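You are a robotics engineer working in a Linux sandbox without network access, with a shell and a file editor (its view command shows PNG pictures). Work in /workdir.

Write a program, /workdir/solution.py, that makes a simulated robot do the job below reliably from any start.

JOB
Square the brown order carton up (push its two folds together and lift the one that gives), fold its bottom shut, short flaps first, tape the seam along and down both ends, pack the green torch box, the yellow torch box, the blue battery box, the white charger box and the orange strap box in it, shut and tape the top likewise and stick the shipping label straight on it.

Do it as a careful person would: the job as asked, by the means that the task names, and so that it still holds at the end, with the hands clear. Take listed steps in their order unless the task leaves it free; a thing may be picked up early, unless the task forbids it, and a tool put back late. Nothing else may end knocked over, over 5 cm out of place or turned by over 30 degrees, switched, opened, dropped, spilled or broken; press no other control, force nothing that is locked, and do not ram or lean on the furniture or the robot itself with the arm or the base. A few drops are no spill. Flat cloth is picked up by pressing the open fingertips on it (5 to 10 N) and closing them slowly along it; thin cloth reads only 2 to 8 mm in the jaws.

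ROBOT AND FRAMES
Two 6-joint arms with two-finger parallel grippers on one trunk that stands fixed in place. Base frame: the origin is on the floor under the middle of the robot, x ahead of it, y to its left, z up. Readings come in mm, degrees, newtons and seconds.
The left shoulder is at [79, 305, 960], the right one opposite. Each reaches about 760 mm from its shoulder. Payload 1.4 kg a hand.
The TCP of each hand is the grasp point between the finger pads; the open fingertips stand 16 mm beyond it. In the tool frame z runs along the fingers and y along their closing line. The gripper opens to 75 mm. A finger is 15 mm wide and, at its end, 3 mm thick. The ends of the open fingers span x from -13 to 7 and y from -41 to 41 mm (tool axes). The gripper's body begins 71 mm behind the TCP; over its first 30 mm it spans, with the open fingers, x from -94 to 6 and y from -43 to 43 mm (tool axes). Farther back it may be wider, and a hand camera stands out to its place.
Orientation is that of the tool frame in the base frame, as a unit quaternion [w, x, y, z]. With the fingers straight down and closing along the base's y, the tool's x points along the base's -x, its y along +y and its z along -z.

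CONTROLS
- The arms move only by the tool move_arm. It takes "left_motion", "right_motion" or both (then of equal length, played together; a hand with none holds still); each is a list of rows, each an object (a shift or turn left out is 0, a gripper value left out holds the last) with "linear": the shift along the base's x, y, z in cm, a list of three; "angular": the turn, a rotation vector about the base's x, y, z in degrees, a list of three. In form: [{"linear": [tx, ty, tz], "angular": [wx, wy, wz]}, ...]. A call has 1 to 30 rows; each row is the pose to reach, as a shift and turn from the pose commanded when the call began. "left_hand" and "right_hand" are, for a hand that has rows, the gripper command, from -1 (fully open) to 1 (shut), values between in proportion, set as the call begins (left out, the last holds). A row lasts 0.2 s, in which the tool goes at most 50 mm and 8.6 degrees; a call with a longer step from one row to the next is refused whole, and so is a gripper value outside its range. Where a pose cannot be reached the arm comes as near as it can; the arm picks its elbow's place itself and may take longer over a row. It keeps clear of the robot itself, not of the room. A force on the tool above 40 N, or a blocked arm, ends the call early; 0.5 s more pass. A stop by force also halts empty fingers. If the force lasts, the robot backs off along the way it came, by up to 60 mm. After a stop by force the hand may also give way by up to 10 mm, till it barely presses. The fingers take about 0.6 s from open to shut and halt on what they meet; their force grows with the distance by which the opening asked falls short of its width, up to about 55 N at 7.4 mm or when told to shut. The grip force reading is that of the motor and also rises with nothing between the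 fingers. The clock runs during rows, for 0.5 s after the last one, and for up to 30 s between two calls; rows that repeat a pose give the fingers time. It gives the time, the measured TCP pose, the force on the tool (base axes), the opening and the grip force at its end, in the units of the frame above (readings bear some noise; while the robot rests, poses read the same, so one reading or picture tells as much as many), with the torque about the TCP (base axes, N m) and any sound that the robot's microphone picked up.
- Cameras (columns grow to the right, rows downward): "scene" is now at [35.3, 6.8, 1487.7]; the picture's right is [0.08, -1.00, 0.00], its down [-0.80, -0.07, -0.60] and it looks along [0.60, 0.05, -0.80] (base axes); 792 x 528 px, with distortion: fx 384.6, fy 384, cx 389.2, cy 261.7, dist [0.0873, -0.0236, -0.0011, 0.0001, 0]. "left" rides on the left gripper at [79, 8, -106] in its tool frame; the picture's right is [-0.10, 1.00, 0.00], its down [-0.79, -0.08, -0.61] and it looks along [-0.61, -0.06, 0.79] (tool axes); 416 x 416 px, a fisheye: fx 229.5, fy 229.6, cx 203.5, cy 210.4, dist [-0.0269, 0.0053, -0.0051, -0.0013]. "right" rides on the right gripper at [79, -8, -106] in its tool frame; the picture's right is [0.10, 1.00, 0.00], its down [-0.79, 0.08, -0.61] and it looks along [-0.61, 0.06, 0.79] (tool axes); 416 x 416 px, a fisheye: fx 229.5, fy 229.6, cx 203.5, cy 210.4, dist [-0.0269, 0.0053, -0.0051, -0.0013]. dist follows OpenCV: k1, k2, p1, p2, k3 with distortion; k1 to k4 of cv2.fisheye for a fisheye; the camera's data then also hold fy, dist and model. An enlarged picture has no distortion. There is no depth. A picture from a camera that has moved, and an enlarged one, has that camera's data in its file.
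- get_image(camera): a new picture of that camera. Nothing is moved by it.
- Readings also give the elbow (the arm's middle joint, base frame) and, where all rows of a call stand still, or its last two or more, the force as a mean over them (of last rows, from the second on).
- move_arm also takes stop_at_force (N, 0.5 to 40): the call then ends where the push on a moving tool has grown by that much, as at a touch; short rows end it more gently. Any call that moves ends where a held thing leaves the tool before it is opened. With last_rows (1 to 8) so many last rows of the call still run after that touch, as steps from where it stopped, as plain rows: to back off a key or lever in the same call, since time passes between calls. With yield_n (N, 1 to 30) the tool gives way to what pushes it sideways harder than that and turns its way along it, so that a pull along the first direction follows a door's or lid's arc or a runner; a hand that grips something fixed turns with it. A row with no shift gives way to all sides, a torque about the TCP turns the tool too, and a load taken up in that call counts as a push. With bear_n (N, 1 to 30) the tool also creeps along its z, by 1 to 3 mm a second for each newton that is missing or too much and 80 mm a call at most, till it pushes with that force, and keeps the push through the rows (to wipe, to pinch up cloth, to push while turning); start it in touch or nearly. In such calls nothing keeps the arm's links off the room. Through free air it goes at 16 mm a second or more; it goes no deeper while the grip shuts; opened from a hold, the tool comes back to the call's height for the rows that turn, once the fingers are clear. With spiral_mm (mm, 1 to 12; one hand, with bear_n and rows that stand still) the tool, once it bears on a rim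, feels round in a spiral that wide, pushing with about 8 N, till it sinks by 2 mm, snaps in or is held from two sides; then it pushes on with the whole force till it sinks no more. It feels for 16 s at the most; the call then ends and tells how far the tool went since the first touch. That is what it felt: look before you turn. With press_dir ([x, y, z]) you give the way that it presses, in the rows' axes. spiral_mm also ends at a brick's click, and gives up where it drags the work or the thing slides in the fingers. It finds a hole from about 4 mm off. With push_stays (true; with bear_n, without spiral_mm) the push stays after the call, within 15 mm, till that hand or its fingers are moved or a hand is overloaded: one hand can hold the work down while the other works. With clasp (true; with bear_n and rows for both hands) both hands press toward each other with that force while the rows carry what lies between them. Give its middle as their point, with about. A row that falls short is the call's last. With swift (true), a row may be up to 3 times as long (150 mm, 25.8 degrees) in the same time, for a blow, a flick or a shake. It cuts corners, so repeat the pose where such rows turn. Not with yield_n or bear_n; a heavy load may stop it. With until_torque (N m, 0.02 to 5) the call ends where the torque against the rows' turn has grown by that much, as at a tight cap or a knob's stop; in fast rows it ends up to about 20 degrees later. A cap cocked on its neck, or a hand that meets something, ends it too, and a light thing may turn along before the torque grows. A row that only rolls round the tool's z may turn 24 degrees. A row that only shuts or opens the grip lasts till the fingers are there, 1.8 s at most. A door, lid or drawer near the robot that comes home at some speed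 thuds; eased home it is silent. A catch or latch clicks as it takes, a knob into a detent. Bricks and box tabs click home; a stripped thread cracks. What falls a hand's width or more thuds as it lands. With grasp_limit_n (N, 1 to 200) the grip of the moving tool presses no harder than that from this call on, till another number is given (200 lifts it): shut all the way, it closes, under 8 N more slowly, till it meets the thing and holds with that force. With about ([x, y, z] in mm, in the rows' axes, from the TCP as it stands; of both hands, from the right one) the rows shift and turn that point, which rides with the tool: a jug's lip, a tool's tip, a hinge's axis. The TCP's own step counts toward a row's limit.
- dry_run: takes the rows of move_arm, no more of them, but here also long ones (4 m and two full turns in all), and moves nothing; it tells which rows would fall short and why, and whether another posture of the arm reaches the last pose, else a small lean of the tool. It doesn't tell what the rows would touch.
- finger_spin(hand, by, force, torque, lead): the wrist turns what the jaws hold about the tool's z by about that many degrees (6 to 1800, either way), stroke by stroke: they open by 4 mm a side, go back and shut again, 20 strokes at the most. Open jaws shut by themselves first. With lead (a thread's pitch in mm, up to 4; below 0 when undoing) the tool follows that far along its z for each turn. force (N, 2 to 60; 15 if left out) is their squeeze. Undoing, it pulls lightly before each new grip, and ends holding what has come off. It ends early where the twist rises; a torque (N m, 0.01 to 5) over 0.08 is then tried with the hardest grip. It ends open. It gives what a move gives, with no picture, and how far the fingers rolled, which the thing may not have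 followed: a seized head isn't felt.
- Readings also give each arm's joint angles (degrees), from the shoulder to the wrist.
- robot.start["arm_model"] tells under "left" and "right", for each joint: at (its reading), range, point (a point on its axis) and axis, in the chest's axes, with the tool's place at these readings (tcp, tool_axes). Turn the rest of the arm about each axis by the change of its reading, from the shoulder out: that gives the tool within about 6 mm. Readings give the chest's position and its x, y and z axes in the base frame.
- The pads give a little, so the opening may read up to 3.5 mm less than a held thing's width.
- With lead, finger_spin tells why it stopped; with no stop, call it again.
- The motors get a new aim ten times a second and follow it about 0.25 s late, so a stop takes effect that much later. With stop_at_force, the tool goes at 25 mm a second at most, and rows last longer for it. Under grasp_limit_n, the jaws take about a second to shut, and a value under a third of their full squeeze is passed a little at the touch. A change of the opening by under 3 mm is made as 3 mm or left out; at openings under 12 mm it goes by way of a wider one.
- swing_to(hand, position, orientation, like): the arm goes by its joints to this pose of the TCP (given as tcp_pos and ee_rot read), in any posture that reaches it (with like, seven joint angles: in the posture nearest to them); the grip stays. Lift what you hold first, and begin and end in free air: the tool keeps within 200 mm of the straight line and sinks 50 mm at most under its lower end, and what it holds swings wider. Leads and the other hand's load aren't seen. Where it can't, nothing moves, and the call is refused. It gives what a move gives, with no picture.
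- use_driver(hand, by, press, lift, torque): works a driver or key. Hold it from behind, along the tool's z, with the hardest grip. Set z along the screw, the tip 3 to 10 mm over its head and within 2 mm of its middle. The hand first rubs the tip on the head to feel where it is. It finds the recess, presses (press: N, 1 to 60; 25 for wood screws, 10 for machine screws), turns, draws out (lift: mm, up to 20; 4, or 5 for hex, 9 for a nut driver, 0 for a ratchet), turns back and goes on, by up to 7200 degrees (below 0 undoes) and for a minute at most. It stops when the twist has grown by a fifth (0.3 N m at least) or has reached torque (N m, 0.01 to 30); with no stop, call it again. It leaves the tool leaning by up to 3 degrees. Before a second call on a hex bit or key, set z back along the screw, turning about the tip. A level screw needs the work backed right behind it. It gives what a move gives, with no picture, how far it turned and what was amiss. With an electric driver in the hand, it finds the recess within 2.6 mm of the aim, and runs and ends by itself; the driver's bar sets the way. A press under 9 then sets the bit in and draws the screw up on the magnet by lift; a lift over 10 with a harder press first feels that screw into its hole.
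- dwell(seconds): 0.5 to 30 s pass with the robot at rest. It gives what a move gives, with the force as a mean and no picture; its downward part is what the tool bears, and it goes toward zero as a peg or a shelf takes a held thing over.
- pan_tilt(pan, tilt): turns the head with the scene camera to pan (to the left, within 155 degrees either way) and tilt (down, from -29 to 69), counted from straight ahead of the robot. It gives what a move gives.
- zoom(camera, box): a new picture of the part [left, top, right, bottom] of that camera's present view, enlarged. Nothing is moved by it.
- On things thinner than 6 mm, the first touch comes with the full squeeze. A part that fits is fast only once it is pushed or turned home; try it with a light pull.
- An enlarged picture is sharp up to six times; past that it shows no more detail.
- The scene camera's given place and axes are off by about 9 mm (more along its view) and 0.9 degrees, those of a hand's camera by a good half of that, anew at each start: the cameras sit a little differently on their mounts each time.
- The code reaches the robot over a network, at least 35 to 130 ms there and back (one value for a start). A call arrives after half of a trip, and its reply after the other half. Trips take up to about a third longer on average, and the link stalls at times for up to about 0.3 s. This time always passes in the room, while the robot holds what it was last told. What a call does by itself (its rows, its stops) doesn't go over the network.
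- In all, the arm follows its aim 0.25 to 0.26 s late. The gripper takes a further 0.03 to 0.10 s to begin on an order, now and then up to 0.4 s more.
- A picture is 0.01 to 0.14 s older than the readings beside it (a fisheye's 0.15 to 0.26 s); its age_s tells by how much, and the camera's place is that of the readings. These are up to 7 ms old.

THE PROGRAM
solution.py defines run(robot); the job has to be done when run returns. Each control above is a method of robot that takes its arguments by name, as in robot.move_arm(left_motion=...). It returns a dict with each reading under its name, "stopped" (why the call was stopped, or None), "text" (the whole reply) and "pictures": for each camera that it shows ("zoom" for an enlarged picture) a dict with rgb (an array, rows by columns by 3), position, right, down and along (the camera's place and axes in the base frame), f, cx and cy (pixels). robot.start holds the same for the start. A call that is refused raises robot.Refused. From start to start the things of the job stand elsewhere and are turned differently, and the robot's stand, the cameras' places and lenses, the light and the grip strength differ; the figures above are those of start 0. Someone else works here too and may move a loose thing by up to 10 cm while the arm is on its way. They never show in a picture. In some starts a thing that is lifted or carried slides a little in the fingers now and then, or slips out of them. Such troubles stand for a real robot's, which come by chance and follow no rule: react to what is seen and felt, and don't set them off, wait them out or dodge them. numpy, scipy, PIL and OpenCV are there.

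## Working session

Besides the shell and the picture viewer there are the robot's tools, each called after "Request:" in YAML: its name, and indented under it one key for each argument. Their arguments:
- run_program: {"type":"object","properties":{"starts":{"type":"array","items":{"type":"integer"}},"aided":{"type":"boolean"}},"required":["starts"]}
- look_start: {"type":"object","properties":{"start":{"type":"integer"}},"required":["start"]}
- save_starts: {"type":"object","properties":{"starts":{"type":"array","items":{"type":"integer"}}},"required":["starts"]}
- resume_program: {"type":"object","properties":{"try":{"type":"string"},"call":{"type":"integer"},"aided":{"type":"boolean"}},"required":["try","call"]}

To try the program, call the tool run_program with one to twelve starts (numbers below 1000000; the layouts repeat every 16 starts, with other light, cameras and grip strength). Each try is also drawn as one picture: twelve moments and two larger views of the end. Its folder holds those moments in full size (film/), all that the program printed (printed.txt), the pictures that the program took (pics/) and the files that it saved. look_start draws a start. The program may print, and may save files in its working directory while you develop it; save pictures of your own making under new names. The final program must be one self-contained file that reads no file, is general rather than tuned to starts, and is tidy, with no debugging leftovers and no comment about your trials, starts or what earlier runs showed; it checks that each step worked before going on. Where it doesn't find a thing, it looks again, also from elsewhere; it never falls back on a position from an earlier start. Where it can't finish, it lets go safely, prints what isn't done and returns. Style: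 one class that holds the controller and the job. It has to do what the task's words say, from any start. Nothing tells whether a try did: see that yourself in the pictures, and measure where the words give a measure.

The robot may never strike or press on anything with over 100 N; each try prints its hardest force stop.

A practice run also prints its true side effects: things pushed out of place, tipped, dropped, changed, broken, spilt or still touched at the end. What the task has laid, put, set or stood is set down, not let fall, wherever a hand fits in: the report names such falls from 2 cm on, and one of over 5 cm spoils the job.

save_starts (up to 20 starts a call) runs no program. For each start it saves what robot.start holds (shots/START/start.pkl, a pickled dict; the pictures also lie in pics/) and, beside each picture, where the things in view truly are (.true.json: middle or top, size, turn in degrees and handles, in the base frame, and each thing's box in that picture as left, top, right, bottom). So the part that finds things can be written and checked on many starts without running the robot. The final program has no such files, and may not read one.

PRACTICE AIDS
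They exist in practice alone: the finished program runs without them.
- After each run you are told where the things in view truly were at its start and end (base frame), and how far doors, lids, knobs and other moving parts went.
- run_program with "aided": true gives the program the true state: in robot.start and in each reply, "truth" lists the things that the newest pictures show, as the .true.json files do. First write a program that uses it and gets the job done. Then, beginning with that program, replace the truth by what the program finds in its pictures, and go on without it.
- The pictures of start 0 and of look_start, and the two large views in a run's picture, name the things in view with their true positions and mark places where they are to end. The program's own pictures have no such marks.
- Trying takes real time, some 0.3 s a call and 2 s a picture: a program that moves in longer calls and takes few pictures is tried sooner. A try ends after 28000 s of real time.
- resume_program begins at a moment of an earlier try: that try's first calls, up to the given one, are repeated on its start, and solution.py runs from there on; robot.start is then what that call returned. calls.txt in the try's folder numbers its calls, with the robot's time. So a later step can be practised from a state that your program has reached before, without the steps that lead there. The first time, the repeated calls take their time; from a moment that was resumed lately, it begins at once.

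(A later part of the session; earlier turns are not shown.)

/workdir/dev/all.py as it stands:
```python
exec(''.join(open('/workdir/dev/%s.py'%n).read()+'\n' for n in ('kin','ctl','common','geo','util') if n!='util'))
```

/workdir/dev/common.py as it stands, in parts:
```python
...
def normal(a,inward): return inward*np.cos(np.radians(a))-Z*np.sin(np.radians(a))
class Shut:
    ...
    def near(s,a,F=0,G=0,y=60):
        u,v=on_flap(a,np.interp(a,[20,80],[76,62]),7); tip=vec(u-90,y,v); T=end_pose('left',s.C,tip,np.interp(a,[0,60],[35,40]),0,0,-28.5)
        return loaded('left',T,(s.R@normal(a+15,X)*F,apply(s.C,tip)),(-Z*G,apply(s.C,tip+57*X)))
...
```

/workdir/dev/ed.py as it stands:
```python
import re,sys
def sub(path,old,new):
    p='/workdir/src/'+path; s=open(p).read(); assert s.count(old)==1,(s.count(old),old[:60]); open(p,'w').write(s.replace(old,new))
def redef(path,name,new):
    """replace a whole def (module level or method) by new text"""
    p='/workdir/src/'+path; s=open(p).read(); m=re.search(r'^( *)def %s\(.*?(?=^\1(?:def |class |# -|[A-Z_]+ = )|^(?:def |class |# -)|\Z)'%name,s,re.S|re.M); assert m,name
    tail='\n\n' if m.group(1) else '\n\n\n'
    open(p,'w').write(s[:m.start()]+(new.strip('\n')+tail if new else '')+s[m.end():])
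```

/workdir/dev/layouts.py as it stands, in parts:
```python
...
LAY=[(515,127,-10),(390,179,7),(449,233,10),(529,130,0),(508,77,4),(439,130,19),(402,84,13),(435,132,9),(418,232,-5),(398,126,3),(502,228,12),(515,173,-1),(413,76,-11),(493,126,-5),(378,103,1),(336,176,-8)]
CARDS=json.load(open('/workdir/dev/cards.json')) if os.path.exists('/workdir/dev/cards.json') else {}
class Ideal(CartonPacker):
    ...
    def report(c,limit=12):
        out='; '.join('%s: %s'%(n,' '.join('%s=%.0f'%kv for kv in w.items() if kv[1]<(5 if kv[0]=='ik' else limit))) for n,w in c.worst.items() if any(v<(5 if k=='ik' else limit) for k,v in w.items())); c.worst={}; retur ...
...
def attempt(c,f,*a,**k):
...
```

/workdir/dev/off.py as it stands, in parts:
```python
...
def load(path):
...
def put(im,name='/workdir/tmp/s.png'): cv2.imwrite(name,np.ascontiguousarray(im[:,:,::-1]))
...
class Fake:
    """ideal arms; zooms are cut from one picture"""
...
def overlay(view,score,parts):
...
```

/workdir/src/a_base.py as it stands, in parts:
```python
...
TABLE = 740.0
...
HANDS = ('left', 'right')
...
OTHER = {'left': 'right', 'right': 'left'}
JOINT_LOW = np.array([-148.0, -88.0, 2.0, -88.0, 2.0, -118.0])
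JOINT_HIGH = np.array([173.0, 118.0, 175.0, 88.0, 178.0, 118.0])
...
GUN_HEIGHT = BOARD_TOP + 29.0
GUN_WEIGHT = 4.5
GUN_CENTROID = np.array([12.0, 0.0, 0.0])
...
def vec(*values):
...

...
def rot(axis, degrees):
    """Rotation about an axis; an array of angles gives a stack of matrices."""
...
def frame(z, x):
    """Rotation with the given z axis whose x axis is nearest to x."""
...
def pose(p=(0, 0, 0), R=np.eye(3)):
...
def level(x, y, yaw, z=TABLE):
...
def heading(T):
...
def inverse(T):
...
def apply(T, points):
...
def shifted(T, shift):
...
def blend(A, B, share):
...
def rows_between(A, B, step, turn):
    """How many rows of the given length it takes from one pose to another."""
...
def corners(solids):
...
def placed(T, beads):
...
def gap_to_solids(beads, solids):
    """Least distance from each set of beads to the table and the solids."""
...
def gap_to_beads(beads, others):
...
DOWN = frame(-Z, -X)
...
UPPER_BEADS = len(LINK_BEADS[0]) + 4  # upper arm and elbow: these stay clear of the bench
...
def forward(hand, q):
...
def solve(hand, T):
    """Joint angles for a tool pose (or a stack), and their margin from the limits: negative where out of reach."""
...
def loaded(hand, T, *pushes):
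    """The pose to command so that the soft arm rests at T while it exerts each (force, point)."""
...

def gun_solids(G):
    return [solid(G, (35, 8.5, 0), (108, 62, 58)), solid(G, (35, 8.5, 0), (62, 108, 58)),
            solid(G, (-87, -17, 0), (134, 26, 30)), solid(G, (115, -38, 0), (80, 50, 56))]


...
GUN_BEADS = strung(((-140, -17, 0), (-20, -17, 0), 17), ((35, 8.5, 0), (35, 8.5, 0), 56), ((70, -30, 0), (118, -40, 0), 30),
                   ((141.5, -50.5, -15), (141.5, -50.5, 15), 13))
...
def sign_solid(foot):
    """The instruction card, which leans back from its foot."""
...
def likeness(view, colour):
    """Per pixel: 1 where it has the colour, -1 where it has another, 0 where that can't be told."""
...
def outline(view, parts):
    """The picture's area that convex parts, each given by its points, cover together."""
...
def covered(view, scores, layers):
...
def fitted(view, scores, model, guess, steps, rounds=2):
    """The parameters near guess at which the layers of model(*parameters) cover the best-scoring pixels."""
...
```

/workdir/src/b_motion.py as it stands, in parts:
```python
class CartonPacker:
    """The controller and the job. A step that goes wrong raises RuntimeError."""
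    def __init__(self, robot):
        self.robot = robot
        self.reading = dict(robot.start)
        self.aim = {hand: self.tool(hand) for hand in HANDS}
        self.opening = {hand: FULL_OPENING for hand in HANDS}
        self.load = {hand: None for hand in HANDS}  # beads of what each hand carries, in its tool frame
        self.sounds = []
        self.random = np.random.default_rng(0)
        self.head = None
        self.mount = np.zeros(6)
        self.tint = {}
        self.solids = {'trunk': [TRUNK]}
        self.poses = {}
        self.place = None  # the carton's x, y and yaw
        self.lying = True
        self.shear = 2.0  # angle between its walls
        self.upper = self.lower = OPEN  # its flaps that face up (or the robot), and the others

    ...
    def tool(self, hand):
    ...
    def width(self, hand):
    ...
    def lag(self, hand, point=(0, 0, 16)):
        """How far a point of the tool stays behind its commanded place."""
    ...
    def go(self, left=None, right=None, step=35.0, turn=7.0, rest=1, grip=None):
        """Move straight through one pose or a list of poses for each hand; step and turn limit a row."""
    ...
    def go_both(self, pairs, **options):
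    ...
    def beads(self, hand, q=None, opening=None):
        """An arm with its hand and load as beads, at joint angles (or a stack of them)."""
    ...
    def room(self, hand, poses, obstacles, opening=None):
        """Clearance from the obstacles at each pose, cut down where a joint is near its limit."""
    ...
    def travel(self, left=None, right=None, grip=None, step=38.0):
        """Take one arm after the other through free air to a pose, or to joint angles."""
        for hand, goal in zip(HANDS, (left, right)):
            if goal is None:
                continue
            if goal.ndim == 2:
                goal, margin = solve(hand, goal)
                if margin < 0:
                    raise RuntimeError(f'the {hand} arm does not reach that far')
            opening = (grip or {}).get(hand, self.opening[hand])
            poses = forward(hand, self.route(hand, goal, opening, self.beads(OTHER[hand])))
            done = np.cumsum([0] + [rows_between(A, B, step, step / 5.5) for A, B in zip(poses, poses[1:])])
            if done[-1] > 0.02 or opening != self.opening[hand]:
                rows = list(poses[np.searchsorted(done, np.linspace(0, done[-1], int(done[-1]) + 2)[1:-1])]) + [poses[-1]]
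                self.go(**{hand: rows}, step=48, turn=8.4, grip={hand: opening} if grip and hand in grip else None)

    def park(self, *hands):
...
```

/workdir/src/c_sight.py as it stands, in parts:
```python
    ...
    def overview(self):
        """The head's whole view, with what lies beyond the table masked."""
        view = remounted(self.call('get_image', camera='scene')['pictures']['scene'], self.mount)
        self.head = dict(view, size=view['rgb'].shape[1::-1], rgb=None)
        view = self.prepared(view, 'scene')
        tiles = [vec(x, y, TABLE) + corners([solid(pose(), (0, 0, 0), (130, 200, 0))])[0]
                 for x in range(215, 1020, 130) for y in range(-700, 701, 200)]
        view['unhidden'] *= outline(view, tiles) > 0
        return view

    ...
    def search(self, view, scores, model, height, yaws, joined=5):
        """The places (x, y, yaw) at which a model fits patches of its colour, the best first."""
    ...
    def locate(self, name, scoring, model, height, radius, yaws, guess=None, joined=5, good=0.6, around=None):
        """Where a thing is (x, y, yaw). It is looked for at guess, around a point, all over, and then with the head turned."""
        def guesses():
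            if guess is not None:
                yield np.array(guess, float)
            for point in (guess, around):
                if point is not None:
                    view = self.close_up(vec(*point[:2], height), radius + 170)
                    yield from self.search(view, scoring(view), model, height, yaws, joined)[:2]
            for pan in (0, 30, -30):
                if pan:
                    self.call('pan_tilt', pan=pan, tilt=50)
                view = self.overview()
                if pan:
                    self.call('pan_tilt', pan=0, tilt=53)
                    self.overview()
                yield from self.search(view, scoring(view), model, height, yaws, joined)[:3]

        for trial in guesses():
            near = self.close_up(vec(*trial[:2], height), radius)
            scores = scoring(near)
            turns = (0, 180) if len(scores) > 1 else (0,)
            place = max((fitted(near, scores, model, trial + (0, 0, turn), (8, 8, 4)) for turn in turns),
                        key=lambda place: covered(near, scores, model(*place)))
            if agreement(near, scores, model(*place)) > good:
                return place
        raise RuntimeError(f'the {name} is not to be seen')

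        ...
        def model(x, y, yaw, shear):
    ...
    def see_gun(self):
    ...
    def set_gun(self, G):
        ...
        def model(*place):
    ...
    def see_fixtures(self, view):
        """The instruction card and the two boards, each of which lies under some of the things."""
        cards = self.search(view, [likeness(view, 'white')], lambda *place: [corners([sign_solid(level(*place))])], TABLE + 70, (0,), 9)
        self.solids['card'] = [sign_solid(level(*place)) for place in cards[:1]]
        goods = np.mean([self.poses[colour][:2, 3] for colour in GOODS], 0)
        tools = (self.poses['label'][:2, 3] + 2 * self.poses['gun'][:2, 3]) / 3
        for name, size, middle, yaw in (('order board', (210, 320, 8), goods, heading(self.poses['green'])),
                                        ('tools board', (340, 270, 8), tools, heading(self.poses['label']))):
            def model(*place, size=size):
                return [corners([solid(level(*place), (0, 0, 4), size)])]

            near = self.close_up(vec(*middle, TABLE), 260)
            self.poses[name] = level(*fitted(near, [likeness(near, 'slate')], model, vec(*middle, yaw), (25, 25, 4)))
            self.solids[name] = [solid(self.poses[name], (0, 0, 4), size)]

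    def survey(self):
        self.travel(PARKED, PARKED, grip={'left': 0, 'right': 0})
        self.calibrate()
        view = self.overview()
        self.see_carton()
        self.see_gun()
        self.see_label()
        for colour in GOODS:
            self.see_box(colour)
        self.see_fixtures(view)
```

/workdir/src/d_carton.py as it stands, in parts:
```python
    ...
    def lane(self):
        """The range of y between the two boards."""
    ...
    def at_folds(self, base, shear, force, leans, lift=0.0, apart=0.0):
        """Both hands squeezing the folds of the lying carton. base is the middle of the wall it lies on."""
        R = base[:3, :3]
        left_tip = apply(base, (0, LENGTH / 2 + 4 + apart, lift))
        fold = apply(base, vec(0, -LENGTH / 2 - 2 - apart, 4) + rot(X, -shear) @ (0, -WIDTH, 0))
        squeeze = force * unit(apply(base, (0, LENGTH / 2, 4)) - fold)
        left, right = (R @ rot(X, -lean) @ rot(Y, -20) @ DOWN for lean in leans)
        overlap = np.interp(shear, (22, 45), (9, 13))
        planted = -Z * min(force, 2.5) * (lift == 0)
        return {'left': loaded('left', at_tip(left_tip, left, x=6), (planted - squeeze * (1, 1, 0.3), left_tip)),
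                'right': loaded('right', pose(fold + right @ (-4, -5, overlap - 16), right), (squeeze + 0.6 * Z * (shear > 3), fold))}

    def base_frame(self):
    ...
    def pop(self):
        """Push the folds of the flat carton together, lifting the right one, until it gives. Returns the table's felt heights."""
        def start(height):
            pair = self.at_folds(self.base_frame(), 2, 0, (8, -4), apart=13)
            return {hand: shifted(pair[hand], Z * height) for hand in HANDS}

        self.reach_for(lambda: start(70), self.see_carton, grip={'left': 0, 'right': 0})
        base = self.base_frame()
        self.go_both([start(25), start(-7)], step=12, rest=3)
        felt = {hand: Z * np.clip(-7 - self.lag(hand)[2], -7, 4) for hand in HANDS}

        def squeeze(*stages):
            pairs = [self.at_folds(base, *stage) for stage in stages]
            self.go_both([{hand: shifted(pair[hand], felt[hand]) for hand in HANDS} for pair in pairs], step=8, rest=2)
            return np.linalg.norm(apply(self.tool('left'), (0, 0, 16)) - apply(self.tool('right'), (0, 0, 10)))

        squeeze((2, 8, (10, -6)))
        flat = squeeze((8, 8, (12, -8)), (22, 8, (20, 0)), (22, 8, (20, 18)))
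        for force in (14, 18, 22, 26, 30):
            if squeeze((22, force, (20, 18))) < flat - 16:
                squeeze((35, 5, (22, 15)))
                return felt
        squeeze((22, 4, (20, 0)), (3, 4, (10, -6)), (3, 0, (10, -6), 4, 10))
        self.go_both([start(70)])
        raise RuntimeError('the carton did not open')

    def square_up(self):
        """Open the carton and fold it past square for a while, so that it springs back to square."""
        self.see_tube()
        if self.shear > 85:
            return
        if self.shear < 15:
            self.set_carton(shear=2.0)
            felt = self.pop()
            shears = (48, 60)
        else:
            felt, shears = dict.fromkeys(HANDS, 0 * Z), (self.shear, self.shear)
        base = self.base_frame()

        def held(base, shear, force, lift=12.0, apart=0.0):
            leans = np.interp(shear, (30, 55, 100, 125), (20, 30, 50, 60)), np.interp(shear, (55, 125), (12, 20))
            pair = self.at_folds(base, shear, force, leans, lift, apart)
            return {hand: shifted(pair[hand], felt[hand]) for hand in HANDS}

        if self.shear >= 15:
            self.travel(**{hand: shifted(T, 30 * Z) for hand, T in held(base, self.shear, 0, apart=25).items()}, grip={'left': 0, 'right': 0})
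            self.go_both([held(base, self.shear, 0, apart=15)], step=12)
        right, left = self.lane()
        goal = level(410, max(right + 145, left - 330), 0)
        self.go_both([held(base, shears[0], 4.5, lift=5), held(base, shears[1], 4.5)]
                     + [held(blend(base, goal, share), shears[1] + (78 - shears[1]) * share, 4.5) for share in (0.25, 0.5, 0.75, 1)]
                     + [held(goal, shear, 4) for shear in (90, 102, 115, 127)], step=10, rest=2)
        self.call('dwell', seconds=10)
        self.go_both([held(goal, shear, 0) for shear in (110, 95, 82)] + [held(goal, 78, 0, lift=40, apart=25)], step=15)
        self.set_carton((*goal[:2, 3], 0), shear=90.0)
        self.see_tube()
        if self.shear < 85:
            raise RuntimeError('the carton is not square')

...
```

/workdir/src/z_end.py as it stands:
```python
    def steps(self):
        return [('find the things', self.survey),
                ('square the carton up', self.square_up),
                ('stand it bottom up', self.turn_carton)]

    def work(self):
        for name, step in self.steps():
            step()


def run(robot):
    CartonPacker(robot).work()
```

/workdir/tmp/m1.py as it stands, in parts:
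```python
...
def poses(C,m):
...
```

```bash
cd /workdir; cat > tmp/e.py <<'E'
exec(open('/workdir/dev/ed.py').read())
sub('c_sight.py','''        cards = self.search(view, [likeness(view, 'white')], lambda *place: [corners([sign_solid(level(*place))])], TABLE + 70, (0,), 9)
        self.solids['card'] = [sign_solid(level(*place)) for place in cards[:1]]
''','''        def card(*place):
            return [corners([sign_solid(level(*place))])]

        white = [cv2.morphologyEx(likeness(view, 'white'), cv2.MORPH_CLOSE, np.ones((25, 25))) * view['unhidden']]
        trial = max((vec(x, y, 0) for x in range(500, 900, 40) for y in range(-200, 350, 50)), key=lambda place: covered(view, white, card(*place)))
        self.solids['card'] = [sign_solid(level(*fitted(view, white, card, trial, (20, 20, 4))))]
''')
E
python3 tmp/e.py; cat > tmp/cards.py <<'E'
exec(open('dev/layouts.py').read())
out={}; ims=[]
for s in range(16):
    st=pickle.load(open('shots/%d/start.pkl'%s,'rb')); f=Fake(st['pictures']['scene']); c=CartonPacker(f); c.reading=dict(st); f.reply=lambda **k:dict(stopped=None,**k); v=c.overview()
    try: c.see_fixtures(v)
    except KeyError: pass
    T=c.solids['card'][0][0]; p=apply(T,(0,0,-150)); out[s]=[p[0],p[1],heading(T)]; print(s,np.array(out[s]),end='; ')
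    ims.append(cv2.resize(overlay(v,likeness(v,'white'),corners(c.solids['card']))[:,:792],(396,264),interpolation=cv2.INTER_AREA))
json.dump(out,open('dev/cards.json','w')); put(np.vstack([np.hstack(ims[i:i+4]) for i in range(0,16,4)]))
E
python3 tmp/cards.py
```

```text
0 [806.4  33.4  13.5]; 1 [694.6  72.7   6.3]; 2 [747.2 174.2  -8.3]; 3 [755.2  37.8  -0.7]; 4 [731.1 -44.3   1.5]; 5 [719.2  61.2  -4.7]; 6 [695.6 -24.8  11.3]; 7 [685.9  72.1  -3.3]; 8 [590.  142.6   0.7]; 9 [656.3  13.6   3.6]; 10 [821.5 197.  -10. ]; 11 [741.   79.1  -0.8]; 12 [680.2 -14.1   2.8]; 13 [760.9  84.    2.4]; 14 [677.3 -34.    7.9]; 15 [584.6 103.3  -0.2]; 
```

View /workdir/tmp/s.png

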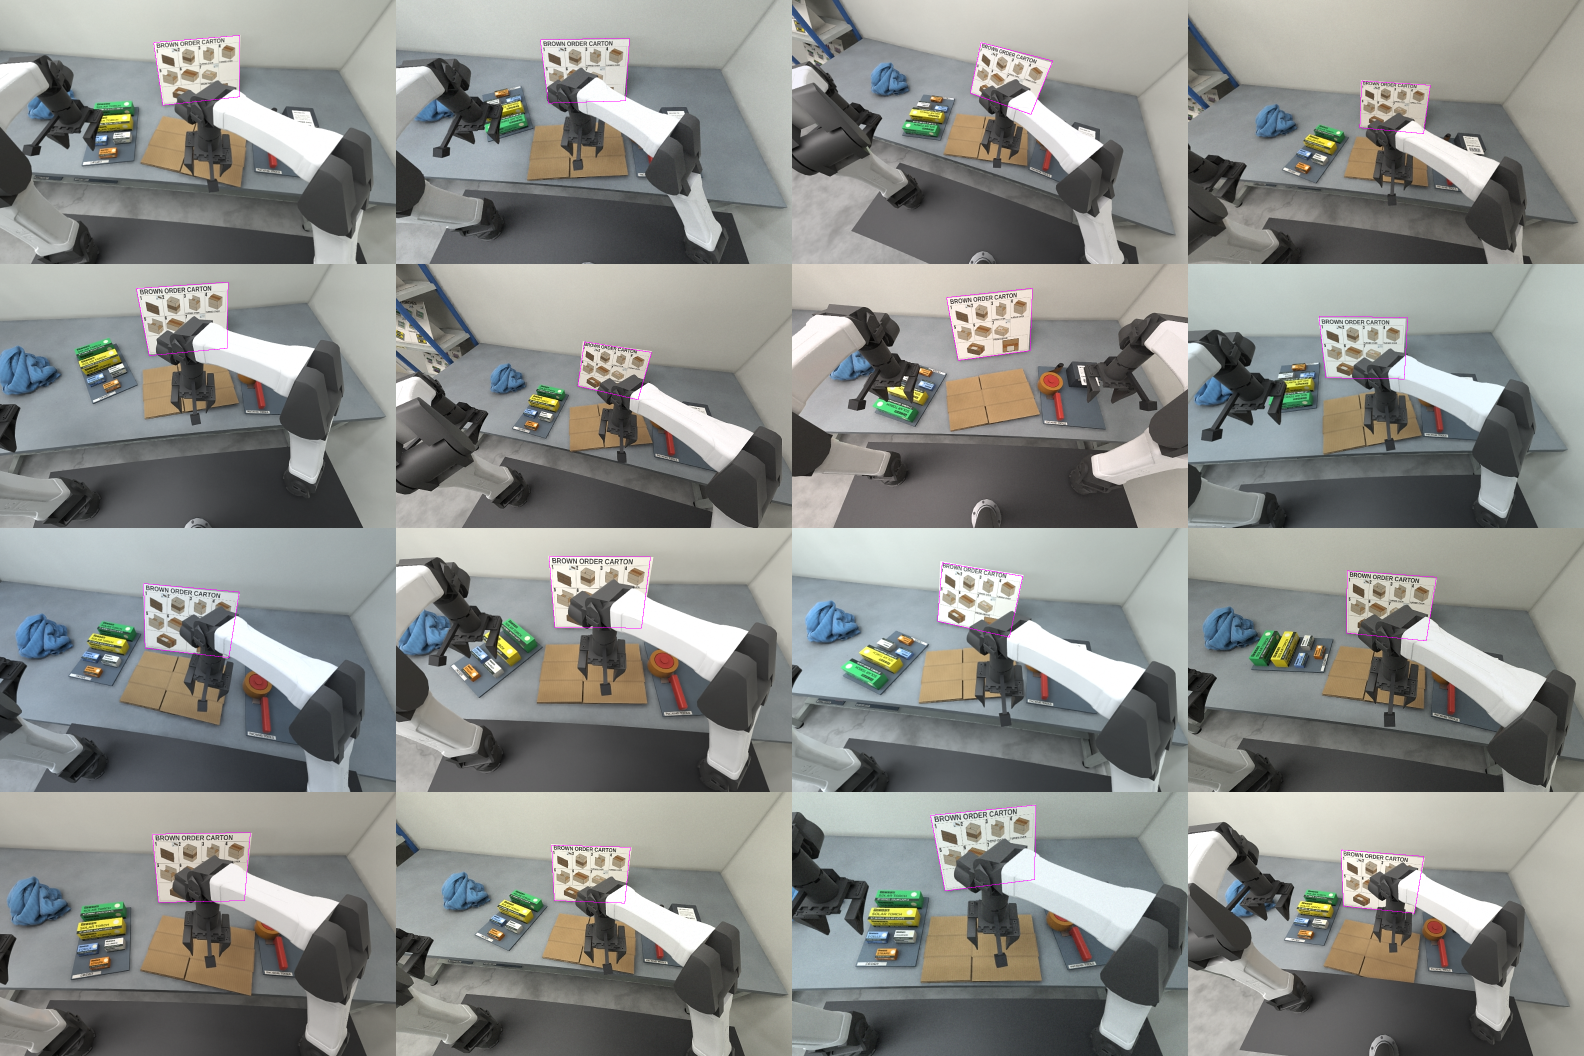

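```bash
cd /workdir; cat > tmp/t4.py <<'E'
exec(open('dev/layouts.py').read())
for s in range(16):
    t=time.time(); c=Ideal(s); attempt(c,c.square_up); p=c.place.copy(); attempt(c,c.turn_carton)
    print(s,'lane %.0f %.0f'%c.lane(),p,c.place,'%.0fs'%(time.time()-t),c.report(),flush=True)
E
python3 tmp/t4.py
```

```text
0 lane -208 302 [410.  -28.4   0. ] [385.   0.   0.] 2s travel: carton=11; pop: tools board=9
1 lane -147 326 [410.   -1.6   0. ] [385.    3.4   0. ] 4s travel: carton=1; pop: gun=-8
2 lane -97 383 [410.  53.   0.] [385.   52.7   0. ] 4s travel: ik=4 carton=6; pop: gun=-7 green=-12 yellow=-2 order board=11; square_up: ik=-12 green=-13 yellow=-1
3 lane -205 300 [410.  -30.2   0. ] [385.   0.   0.] 3s travel: carton=11; pop: gun=-6 tools board=3; square_up: ik=2 yellow=11
4 lane -249 232 [410.  -98.4   0. ] [385.   0.   0.] 2s travel: gun=11 carton=2; pop: gun=-17
5 lane -205 328 [410.   -1.8   0. ] [385.   0.   0.] 3s pop: gun=-17
6 lane -251 236 [410.  -93.8   0. ] [385.   0.   0.] 4s travel: carton=10; pop: gun=-17; carry_carton: gun=11
7 lane -196 302 [410.  -28.2   0. ] [385.   0.   0.] 3s pop: gun=-7
8 lane -158 395 [410.   65.1   0. ] [385.   0.   0.] 4s travel: carton=7; square_up: ik=-11; carry_carton: gun=8
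9 lane -196 268 [410.  -50.7   0. ] [385.   0.   0.] 4s travel: ik=4 gun=7; pop: gun=-21 tools board=9; carry_carton: gun=2
10 lane -115 381 [410.   50.9   0. ] [385.   35.1   0. ] 4s pop: ik=-15 gun=-12; square_up: ik=-39
11 lane -153 325 [410.   -5.2   0. ] [385.   0.   0.] 2s travel: gun=11; pop: gun=-15 order board=5 tools board=11; square_up: ik=-5
12 lane -251 265 [410.  -64.6   0. ] [385.   0.   0.] 4s travel: carton=12; pop: tools board=2
13 lane -211 318 [410.  -12.4   0. ] [385.   0.   0.] 2s pop: tools board=7
14 lane -249 250 [410. -80.   0.] [385.   0.   0.] 4s travel: carton=11; pop: white=0 order board=-3; square_up: white=8; carry_carton: gun=11
15 lane -159 335 [410.    5.5   0. ] [385.   0.   0.] 3s carry_carton: gun=2
```

```bash
cd /workdir; cat > tmp/t5.py <<'E'
exec(open('dev/layouts.py').read())
G={}; exec(open('/workdir/dev/all.py').read(),G)
for s in range(16):
    c=Ideal(s); b=c.base_frame(); g=c.poses['gun']; out=[]
    for apart,lean in ((13,-4),(10,0),(10,6),(10,12),(0,-6),(0,0)):
        T=c.at_folds(b,2,0,(8,lean),apart=apart)['right']; P,L=G['hand_cloud']('right',T,0); Q=apply(inverse(g),P)
        r=np.hypot(Q[:,0]-35,Q[:,1]-8.5)-54; h=np.abs(Q[:,2])-28; d=np.hypot(r.clip(0),h.clip(0))+np.minimum(np.maximum(r,h),0)
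        out.append('%.0f/%.0f'%(d.min(),c.room('right',T,c.solids['gun'],0)))
    f=apply(b,(0,-307,0)); print(s,out,'roll in carton frame',apply(inverse(b),apply(g,(35,8.5,0)))[:2]+(0,307),'board gap %.0f'%(apply(inverse(c.poses['tools board']),f)[1]-135),'fold',f[:2],'left',apply(b,(0,129,0))[:2])
E
python3 tmp/t5.py
```

```text
0 ['47/3', '50/3', '53/4', '56/4', '47/3', '51/3'] roll in carton frame [154.9 -54.5] board gap 35 fold [ 461.7 -175.4] left [537.4 254. ]
1 ['-1/-8', '4/-5', '10/-0', '16/4', '6/-1', '12/3'] roll in carton frame [ 58.9 -81.4] board gap 38 fold [ 427.4 -125.8] left [374.3 307. ]
2 ['2/-6', '9/0', '15/4', '22/4', '11/3', '18/3'] roll in carton frame [ 32.4 -93.5] board gap 41 fold [502.3 -69.4] left [426.6 360. ]
3 ['-5/-5', '-1/-5', '2/-5', '7/-3', '1/-5', '5/-4'] roll in carton frame [ 64.  -68.9] board gap 28 fold [ 529.  -177.1] left [529.  258.9]
4 ['-6/-10', '-2/-8', '4/-3', '10/3', '0/-7', '7/-1'] roll in carton frame [  4.8 -85.6] board gap 42 fold [ 529.4 -229.3] left [499.  205.6]
5 ['-10/-10', '-5/-7', '-2/-1', '4/4', '-3/-5', '1/1'] roll in carton frame [-24.1 -82.3] board gap 45 fold [ 539.  -160.3] left [397.  251.9]
6 ['-4/-10', '2/-6', '8/-1', '14/4', '4/-5', '11/1'] roll in carton frame [  2.3 -90.2] board gap 45 fold [ 471.1 -215.2] left [373.  209.6]
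7 ['2/-7', '9/-1', '15/4', '22/4', '11/3', '18/3'] roll in carton frame [ 44.6 -91.7] board gap 37 fold [ 483.  -171.3] left [414.8 259.4]
8 ['29/3', '37/3', '45/4', '52/4', '36/3', '45/3'] roll in carton frame [  57.5 -120.6] board gap 84 fold [391.2 -73.9] left [429.2 360.5]
9 ['-13/-20', '-8/-14', '-4/-9', '0/-3', '-6/-10', '-1/-6'] roll in carton frame [ 18.4 -73.5] board gap 34 fold [ 414.1 -180.6] left [391.3 254.8]
10 ['-0/-5', '6/-1', '12/4', '19/4', '8/-0', '15/3'] roll in carton frame [ 17.1 -92.7] board gap 45 fold [565.8 -72.3] left [475.2 354.1]
11 ['-6/-15', '-1/-9', '3/-4', '9/1', '1/-4', '7/1'] roll in carton frame [ 40.1 -79.9] board gap 35 fold [ 509.6 -134. ] left [517.3 301.9]
12 ['51/3', '52/3', '55/4', '57/4', '50/3', '53/3'] roll in carton frame [159.6 -43.9] board gap 27 fold [ 354.4 -225.4] left [437.6 202.6]
13 ['37/3', '40/3', '44/4', '48/4', '38/3', '43/3'] roll in carton frame [138.7 -63.7] board gap 32 fold [ 466.2 -179.9] left [504.2 254.5]
14 ['36/3', '43/3', '50/4', '57/4', '41/3', '49/3'] roll in carton frame [ 106.5 -108.9] board gap 82 fold [ 383.4 -204. ] left [375.7 231.9]
15 ['58/3', '60/3', '63/4', '66/4', '58/3', '62/3'] roll in carton frame [168.6 -55.9] board gap 46 fold [ 293.3 -128.1] left [353.9 303.7]
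```

```bash
cd /workdir; cat > tmp/e.py <<'E'
exec(open('/workdir/dev/ed.py').read())
sub('d_carton.py',"""        left, right = (R @ rot(X, -lean) @ rot(Y, -20) @ DOWN for lean in leans)
""","""        ahead = np.interp(np.hypot(fold[0] - 60, fold[1] + 300) + 0.5 * (fold[2] - TABLE), (480, 610), (20, 44))
        left, right = (R @ rot(X, -lean) @ rot(Y, -tilt) @ DOWN for lean, tilt in zip(leans, (20, ahead)))
""")
sub('d_carton.py',"right @ (-4, -5, overlap - 16)","right @ (-2, -5, overlap - 16)")
sub('d_carton.py',"(8, -4), apart=13)","(6, -4), apart=12)")
sub('d_carton.py',"""        squeeze((2, 8, (10, -6)))
        flat = squeeze((8, 8, (12, -8)), (22, 8, (20, 0)), (22, 8, (20, 18)))""","""        squeeze((2, 8, (8, -6)))
        flat = squeeze((8, 8, (8, -8)), (22, 8, (8, 0)), (22, 8, (8, 18)))""")
sub('d_carton.py',"squeeze((22, force, (20, 18)))","squeeze((22, force, (8, 18)))")
sub('d_carton.py',"squeeze((35, 5, (22, 15)))","squeeze((35, 5, (8, 14)))")
sub('d_carton.py',"squeeze((22, 4, (20, 0)), (3, 4, (10, -6)), (3, 0, (10, -6), 4, 10))","squeeze((22, 4, (8, 0)), (3, 4, (8, -6)), (3, 0, (8, -6), 4, 10))")
sub('d_carton.py',"shears = (48, 60)","shear = 40.0")
sub('d_carton.py',"felt, shears = dict.fromkeys(HANDS, 0 * Z), (self.shear, self.shear)","felt, shear = dict.fromkeys(HANDS, 0 * Z), self.shear")
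sub('d_carton.py',"np.interp(shear, (30, 55, 100, 125), (20, 30, 50, 60))","np.interp(shear, (45, 78, 100, 125), (8, 26, 46, 60))")
sub('d_carton.py',"""        self.go_both([held(base, shears[0], 4.5, lift=5), held(base, shears[1], 4.5)]
                     + [held(blend(base, goal, share), shears[1] + (78 - shears[1]) * share, 4.5) for share in (0.25, 0.5, 0.75, 1)]
""","""        self.go_both([held(blend(base, goal, share), shear + (78 - shear) * share, 4.5) for share in np.linspace(0, 1, 5)]
""")
sub('a_base.py',"def gun_solids(G):",'''def handle_grip(reverse):
    """The tool's pose in the gun's frame: wrist toward the handle's end, or reversed, toward the roller."""
    return pose((-52, -17, -6), rot(Y, 14) @ frame(-Z, X) if reverse else rot(Y, -15) @ DOWN)


def gun_solids(G):''')
sub('b_motion.py',"        self.place = None ","        self.gun_grip = None  # the right tool's pose in the gun's frame\n        self.place = None ")
sub('c_sight.py',"        self.see_gun()\n","        self.see_gun()\n        self.poses['gun home'] = self.poses['gun']\n")
sub('c_sight.py',"""            scores = scoring(near)
""","""            scores = scoring(near)
            if guess is not None and covered(near, [near['unhidden']], model(*guess)[:1]) < 0.25 * outline(near, model(*guess)[0]).sum() / 255:
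                if trial is guess and covered(near, scores[:1], model(*guess)) > -20:
                    return guess
""")
sub('c_sight.py',"yield np.array(guess, float)","yield guess")
sub('z_end.py',"                ('square the","                ('lay the tape gun ready', self.lay_gun_ready),\n                ('square the")
E
python3 tmp/e.py; cat > src/e_tape.py <<'E'
    # ------------------------------------------------------------ the tape gun

    def holding(self, G, *pushes):
        """The right hand's command that has the gun at G, bearing its weight and pushing as given."""
        return loaded('right', G @ self.gun_grip, (GUN_WEIGHT * Z, apply(G, GUN_CENTROID)), *pushes)

    def descend(self, hand, T, height):
        """Come down on a pose from a height above it, making up for the arm's sag. False if something is in the way."""
        self.go(**{hand: shifted(T, height * Z)}, step=20, rest=2)
        sag = self.lag(hand).clip(-10, 10)
        for share in (0.5, 0):
            self.go(**{hand: shifted(T, sag + share * height * Z)}, step=12, rest=2)
            if (self.lag(hand) - sag)[2] < -9:
                return False
        return True

    def take_gun(self, reverse):
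        grip = handle_grip(reverse)
        for _ in range(4):
            self.see_gun()
            G = self.poses['gun']
            self.travel(right=shifted(G @ grip, 85 * Z), grip={'right': 60})
            self.see_gun()
            if rows_between(G, self.poses['gun'], 9, 5) > 1:
                continue
            if self.descend('right', G @ grip, 40):
                self.grip('right', 0, rest=5)
                if 17 < self.width('right') < 29:
                    self.gun_grip = inverse(G) @ self.tool('right')
                    self.load['right'] = placed(inverse(self.gun_grip), GUN_BEADS)
                    del self.solids['gun']
                    self.go(right=self.holding(shifted(G, 70 * Z)), step=15)
                    return
            self.grip('right', 60)
            self.go(right=shifted(G @ grip, 85 * Z))
            self.park('right')
        raise RuntimeError('the tape gun could not be taken')

    def lay_gun(self, G):
        self.travel(right=self.holding(shifted(G, 60 * Z)), step=28)
        self.go(right=[self.holding(shifted(G, 12 * Z)), shifted(G @ self.gun_grip, -2 * Z)], step=10, rest=3)
        self.load['right'] = None
        self.grip('right', 60)
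        self.set_gun(G)
        self.go(right=shifted(self.aim['right'], 85 * Z))

    def ready_place(self):
        """Where the gun lies crosswise on its board, so that the hand can take it either way round."""
        return self.poses['tools board'] @ level(-85, -50, -90, GUN_HEIGHT - TABLE)

    def lay_gun_ready(self):
        self.take_gun(reverse=False)
        self.lay_gun(self.ready_place())
        self.park('right')
        self.see_gun()

E
cat >> dev/layouts.py <<'E'
_w=CartonPacker.width
Ideal.width=lambda c,h:max(_w(c,h),getattr(c,'fakew',{}).get(h,0))
def gun_step(c,f,*a,**k):
    c.fakew={'right':23}; attempt(c,f,*a,**k); c.fakew={}
E
cat > tmp/t4.py <<'E'
exec(open('dev/layouts.py').read())
for s in range(16):
    t=time.time(); c=Ideal(s); c.skip=('gun','tools board'); gun_step(c,c.lay_gun_ready); r=c.report(); m=solve('right',c.poses['gun']@handle_grip(True))[1],solve('right',shifted(c.poses['gun']@handle_grip(True),85*Z))[1]
    c.skip=(); attempt(c,c.square_up); p=c.place.copy(); attempt(c,c.turn_carton)
    print(s,r,np.round(m),'|',c.place,'%.0fs'%(time.time()-t),c.report(8),flush=True)
E
python3 tmp/t4.py
```

```text
0  [24. 24.] | [385.   0.   0.] 3s 
1  [23. 23.] | [385.    3.4   0. ] 3s 
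   ERR turn_carton the right arm has no free way
2  [44. 40.] | [410.  53.   0.] 4s pop: green=1
3  [23. 23.] | [385.   0.   0.] 3s pop: tools board=4
4  [20. 20.] | [385.   0.   0.] 3s 
5  [22. 22.] | [385.   0.   0.] 3s travel: carton=-8; pop: gun=7
6  [15. 15.] | [385.   0.   0.] 3s 
7  [28. 28.] | [385.   0.   0.] 3s 
8  [31. 31.] | [385.   0.   0.] 5s 
9  [7. 7.] | [385.   0.   0.] 4s 
   ERR turn_carton the right arm has no free way
10  [37. 32.] | [410.   50.9   0. ] 3s travel: carton=5; pop: gun=2
11  [36. 36.] | [385.   0.   0.] 3s pop: order board=6
12  [14. 14.] | [385.   0.   0.] 3s pop: tools board=3
13  [23. 23.] | [385.   0.   0.] 3s 
14  [-3. -3.] | [385.   0.   0.] 3s travel: yellow=8; pop: white=3 order board=-2
15  [24. 24.] | [385.   0.   0.] 4s 
```

```bash
cd /workdir; cat > tmp/t5.py <<'E'
exec(open('dev/layouts.py').read())
c=Ideal(2); c.skip=('gun','tools board'); gun_step(c,c.lay_gun_ready); c.square_up()
R=c.route
def route(hand,goal,opening,other):
    a=solve(hand,c.aim[hand])[0]; print(hand,a,goal); q=np.linspace(a,goal,9); b=c.beads(hand,q,opening)
    for n,s in c.solids.items():
        g=gap_to_solids(b[:,UPPER_BEADS:],s)
        if n in('carton','gun','feeder','trunk'): print('  ',n,g)
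    print('   other',gap_to_beads(b,other)-20,solve(hand,forward(hand,q))[1])
    return R(hand,goal,opening,other)
c.route=route; attempt(c,c.turn_carton)
E
python3 tmp/t5.py
```

```text
left [  1.8  26.1 125.3   5.8  66.3  11.3] [ -5.1   8.8 156.1 -43.6  60.6  -2.9]
   trunk [17.6 21.7 27.3 34.4 42.8 52.5 63.5 62.4 62.2]
   feeder [17.6 21.7 27.3 34.4 42.8 52.5 63.5 62.4 62.2]
   carton [-6.3 -6.9 -2.2  2.5  7.2 11.9 16.5 20.9 25.3]
   gun [17.6 21.7 27.3 34.4 42.8 52.5 63.5 62.4 62.2]
   other [263.6 266.6 268.3 269.1 270.  271.  270.4 270.  270.2] [49.7 45.9 42.  38.1 34.3 30.4 26.6 22.7 18.9]
right [ 31.2  24.5  89.   55.6 112.5  26.5] [ 19.   11.9 153.9 -48.6  81.8   9.5]
   trunk [150.5 133.5 116.1 101.7  87.8  79.6  77.1  71.2  62.2]
   feeder [155.1 133.5 116.1 101.7  87.8  79.6  77.1  71.2  62.2]
   carton [ 8.7 -2.  -9.7 -7.4 -2.1  5.2 13.9 19.  25.3]
   gun [106.7  88.9  69.7  52.4  41.6  35.6  32.6  32.3  37.6]
   other [262.7 261.  261.  261.5 265.  271.2 277.6 281.8 287.5] [32.4 45.4 58.4 61.6 53.5 45.4 37.3 29.2 21.1]
   ERR turn_carton the right arm has no free way
```

```bash
cd /workdir; cat > tmp/e.py <<'E'
exec(open('/workdir/dev/ed.py').read())
redef('b_motion.py','route','''
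    def route(self, hand, goal, opening):
        """Joint angles along a smooth way to goal that keeps clear of all that is known and of the other arm."""
        start = solve(hand, self.aim[hand])[0]
        obstacles, other = self.obstacles(), self.beads(OTHER[hand])
        coarse, fine = (0.5 - 0.5 * np.cos(np.linspace(0, np.pi, count)) for count in (28, 161))

        def way(bends, t):
            t = t[:, None]
            q = start + (goal - start) * t + 3 * t * (1 - t) * ((1 - t) * bends[..., None, :6] + t * bends[..., None, 6:])
            return q.clip(np.minimum(JOINT_LOW + 4, np.minimum(start, goal)), np.maximum(JOINT_HIGH - 4, np.maximum(start, goal)))

        def gaps(q):
            beads = self.beads(hand, q, max(opening, self.width(hand)))
            solved, margin = solve(hand, forward(hand, q))
            unsound = (np.abs(solved - q).max(-1) > 1) | (margin < 0)
            return np.minimum(gap_to_solids(beads[..., UPPER_BEADS:, :], obstacles), gap_to_beads(beads, other) - 20) - 60 * unsound

        ends = gaps(np.array([start, goal]))
        wanted = np.minimum(40, np.minimum(ends[0] + 120 * coarse, ends[1] + 120 * (1 - coarse)))

        def lacks(bends):
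            return np.concatenate([(wanted - gaps(way(bends, coarse))).clip(0), 0.12 * bends], -1)

        def slopes(bends):
            values = lacks(bends + np.vstack([np.zeros(12), np.eye(12)]))
            return (values[1:] - values[0]).T

        best, best_lack = np.zeros(12), np.inf
        for attempt in range(6):
            trials = 12.0 * attempt * self.random.normal(size=(40 if attempt else 1, 12))
            bends = trials[(lacks(trials) ** 2).sum(1).argmin()]
            bends = least_squares(lambda change: lacks(bends + change), np.zeros(12), lambda change: slopes(bends + change),
                                  x_scale=15, max_nfev=14, ftol=0.01).x + bends
            lack = lacks(bends)[:-12].max()
            if lack < best_lack:
                best, best_lack = bends, lack
            if best_lack < 8 + 3 * attempt:
                break
        if gaps(way(best, fine)).min() < min(ends.min() - 5, 5):
            raise RuntimeError(f'the {hand} arm has no free way')
        return way(best, fine)
''')
sub('b_motion.py',"self.route(hand, goal, opening, self.beads(OTHER[hand]))","self.route(hand, goal, opening)")
sub('d_carton.py',"""        self.go_both([held(goal, shear, 0) for shear in (110, 95, 82)] + [held(goal, 78, 0, lift=40, apart=25)], step=15)
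""","""        self.go_both([held(goal, shear, 0) for shear in (110, 95, 82)] + [held(goal, 78, 0, lift=70, apart=45)], step=15)
""")
redef('e_tape.py','ready_place','''
    def ready_place(self):
        """Where the gun lies crosswise on its board, so that the hand can take it either way round."""
        def merit(G):
            grips = np.array([shifted(G @ handle_grip(reverse), height * Z) for reverse in (False, True) for height in (0, 85)])
            apart = gap_to_solids(placed(shifted(G, 30 * Z), GUN_BEADS), self.solids['feeder'])
            return min(self.room('right', grips, self.solids['feeder'], 60).min(), 1.5 * apart)

        places = [self.poses['tools board'] @ level(x, y, yaw, GUN_HEIGHT - TABLE)
                  for y, yaw, x in itertools.product((-60, -45, -30), (-90, -100, -80), (-85, -100, -70))]
        return max(places, key=lambda G: min(merit(G), 25))
''')
E
python3 tmp/e.py; python3 tmp/t4.py
```

```text
0  [36. 30.] | [385.   0.   0.] 4s 
1  [21. 21.] | [385.    3.4   0. ] 4s 
2 travel: ik=1; lay_gun: ik=1 [55. 42.] | [385.   52.7   0. ] 7s pop: green=1
3  [21. 21.] | [385.   0.   0.] 4s pop: tools board=4
4  [19. 19.] | [385.   0.   0.] 4s 
5 travel: feeder=10; lay_gun: feeder=3 [21. 21.] | [385.   0.   0.] 4s 
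6  [13. 13.] | [385.   0.   0.] 5s 
7  [42. 39.] | [385.   0.   0.] 4s 
8  [30. 32.] | [385.   0.   0.] 6s 
9  [7. 7.] | [385.   0.   0.] 5s 
10  [46. 35.] | [385.   35.1   0. ] 6s 
11  [39. 39.] | [385.   0.   0.] 4s pop: order board=6
12  [26. 26.] | [385.   0.   0.] 4s pop: tools board=3
13  [32. 30.] | [385.   0.   0.] 4s 
14  [10. 10.] | [385.   0.   0.] 5s pop: white=3 order board=-2
15 travel: feeder=2; lay_gun: feeder=-3 [11. 11.] | [385.   0.   0.] 7s 
```

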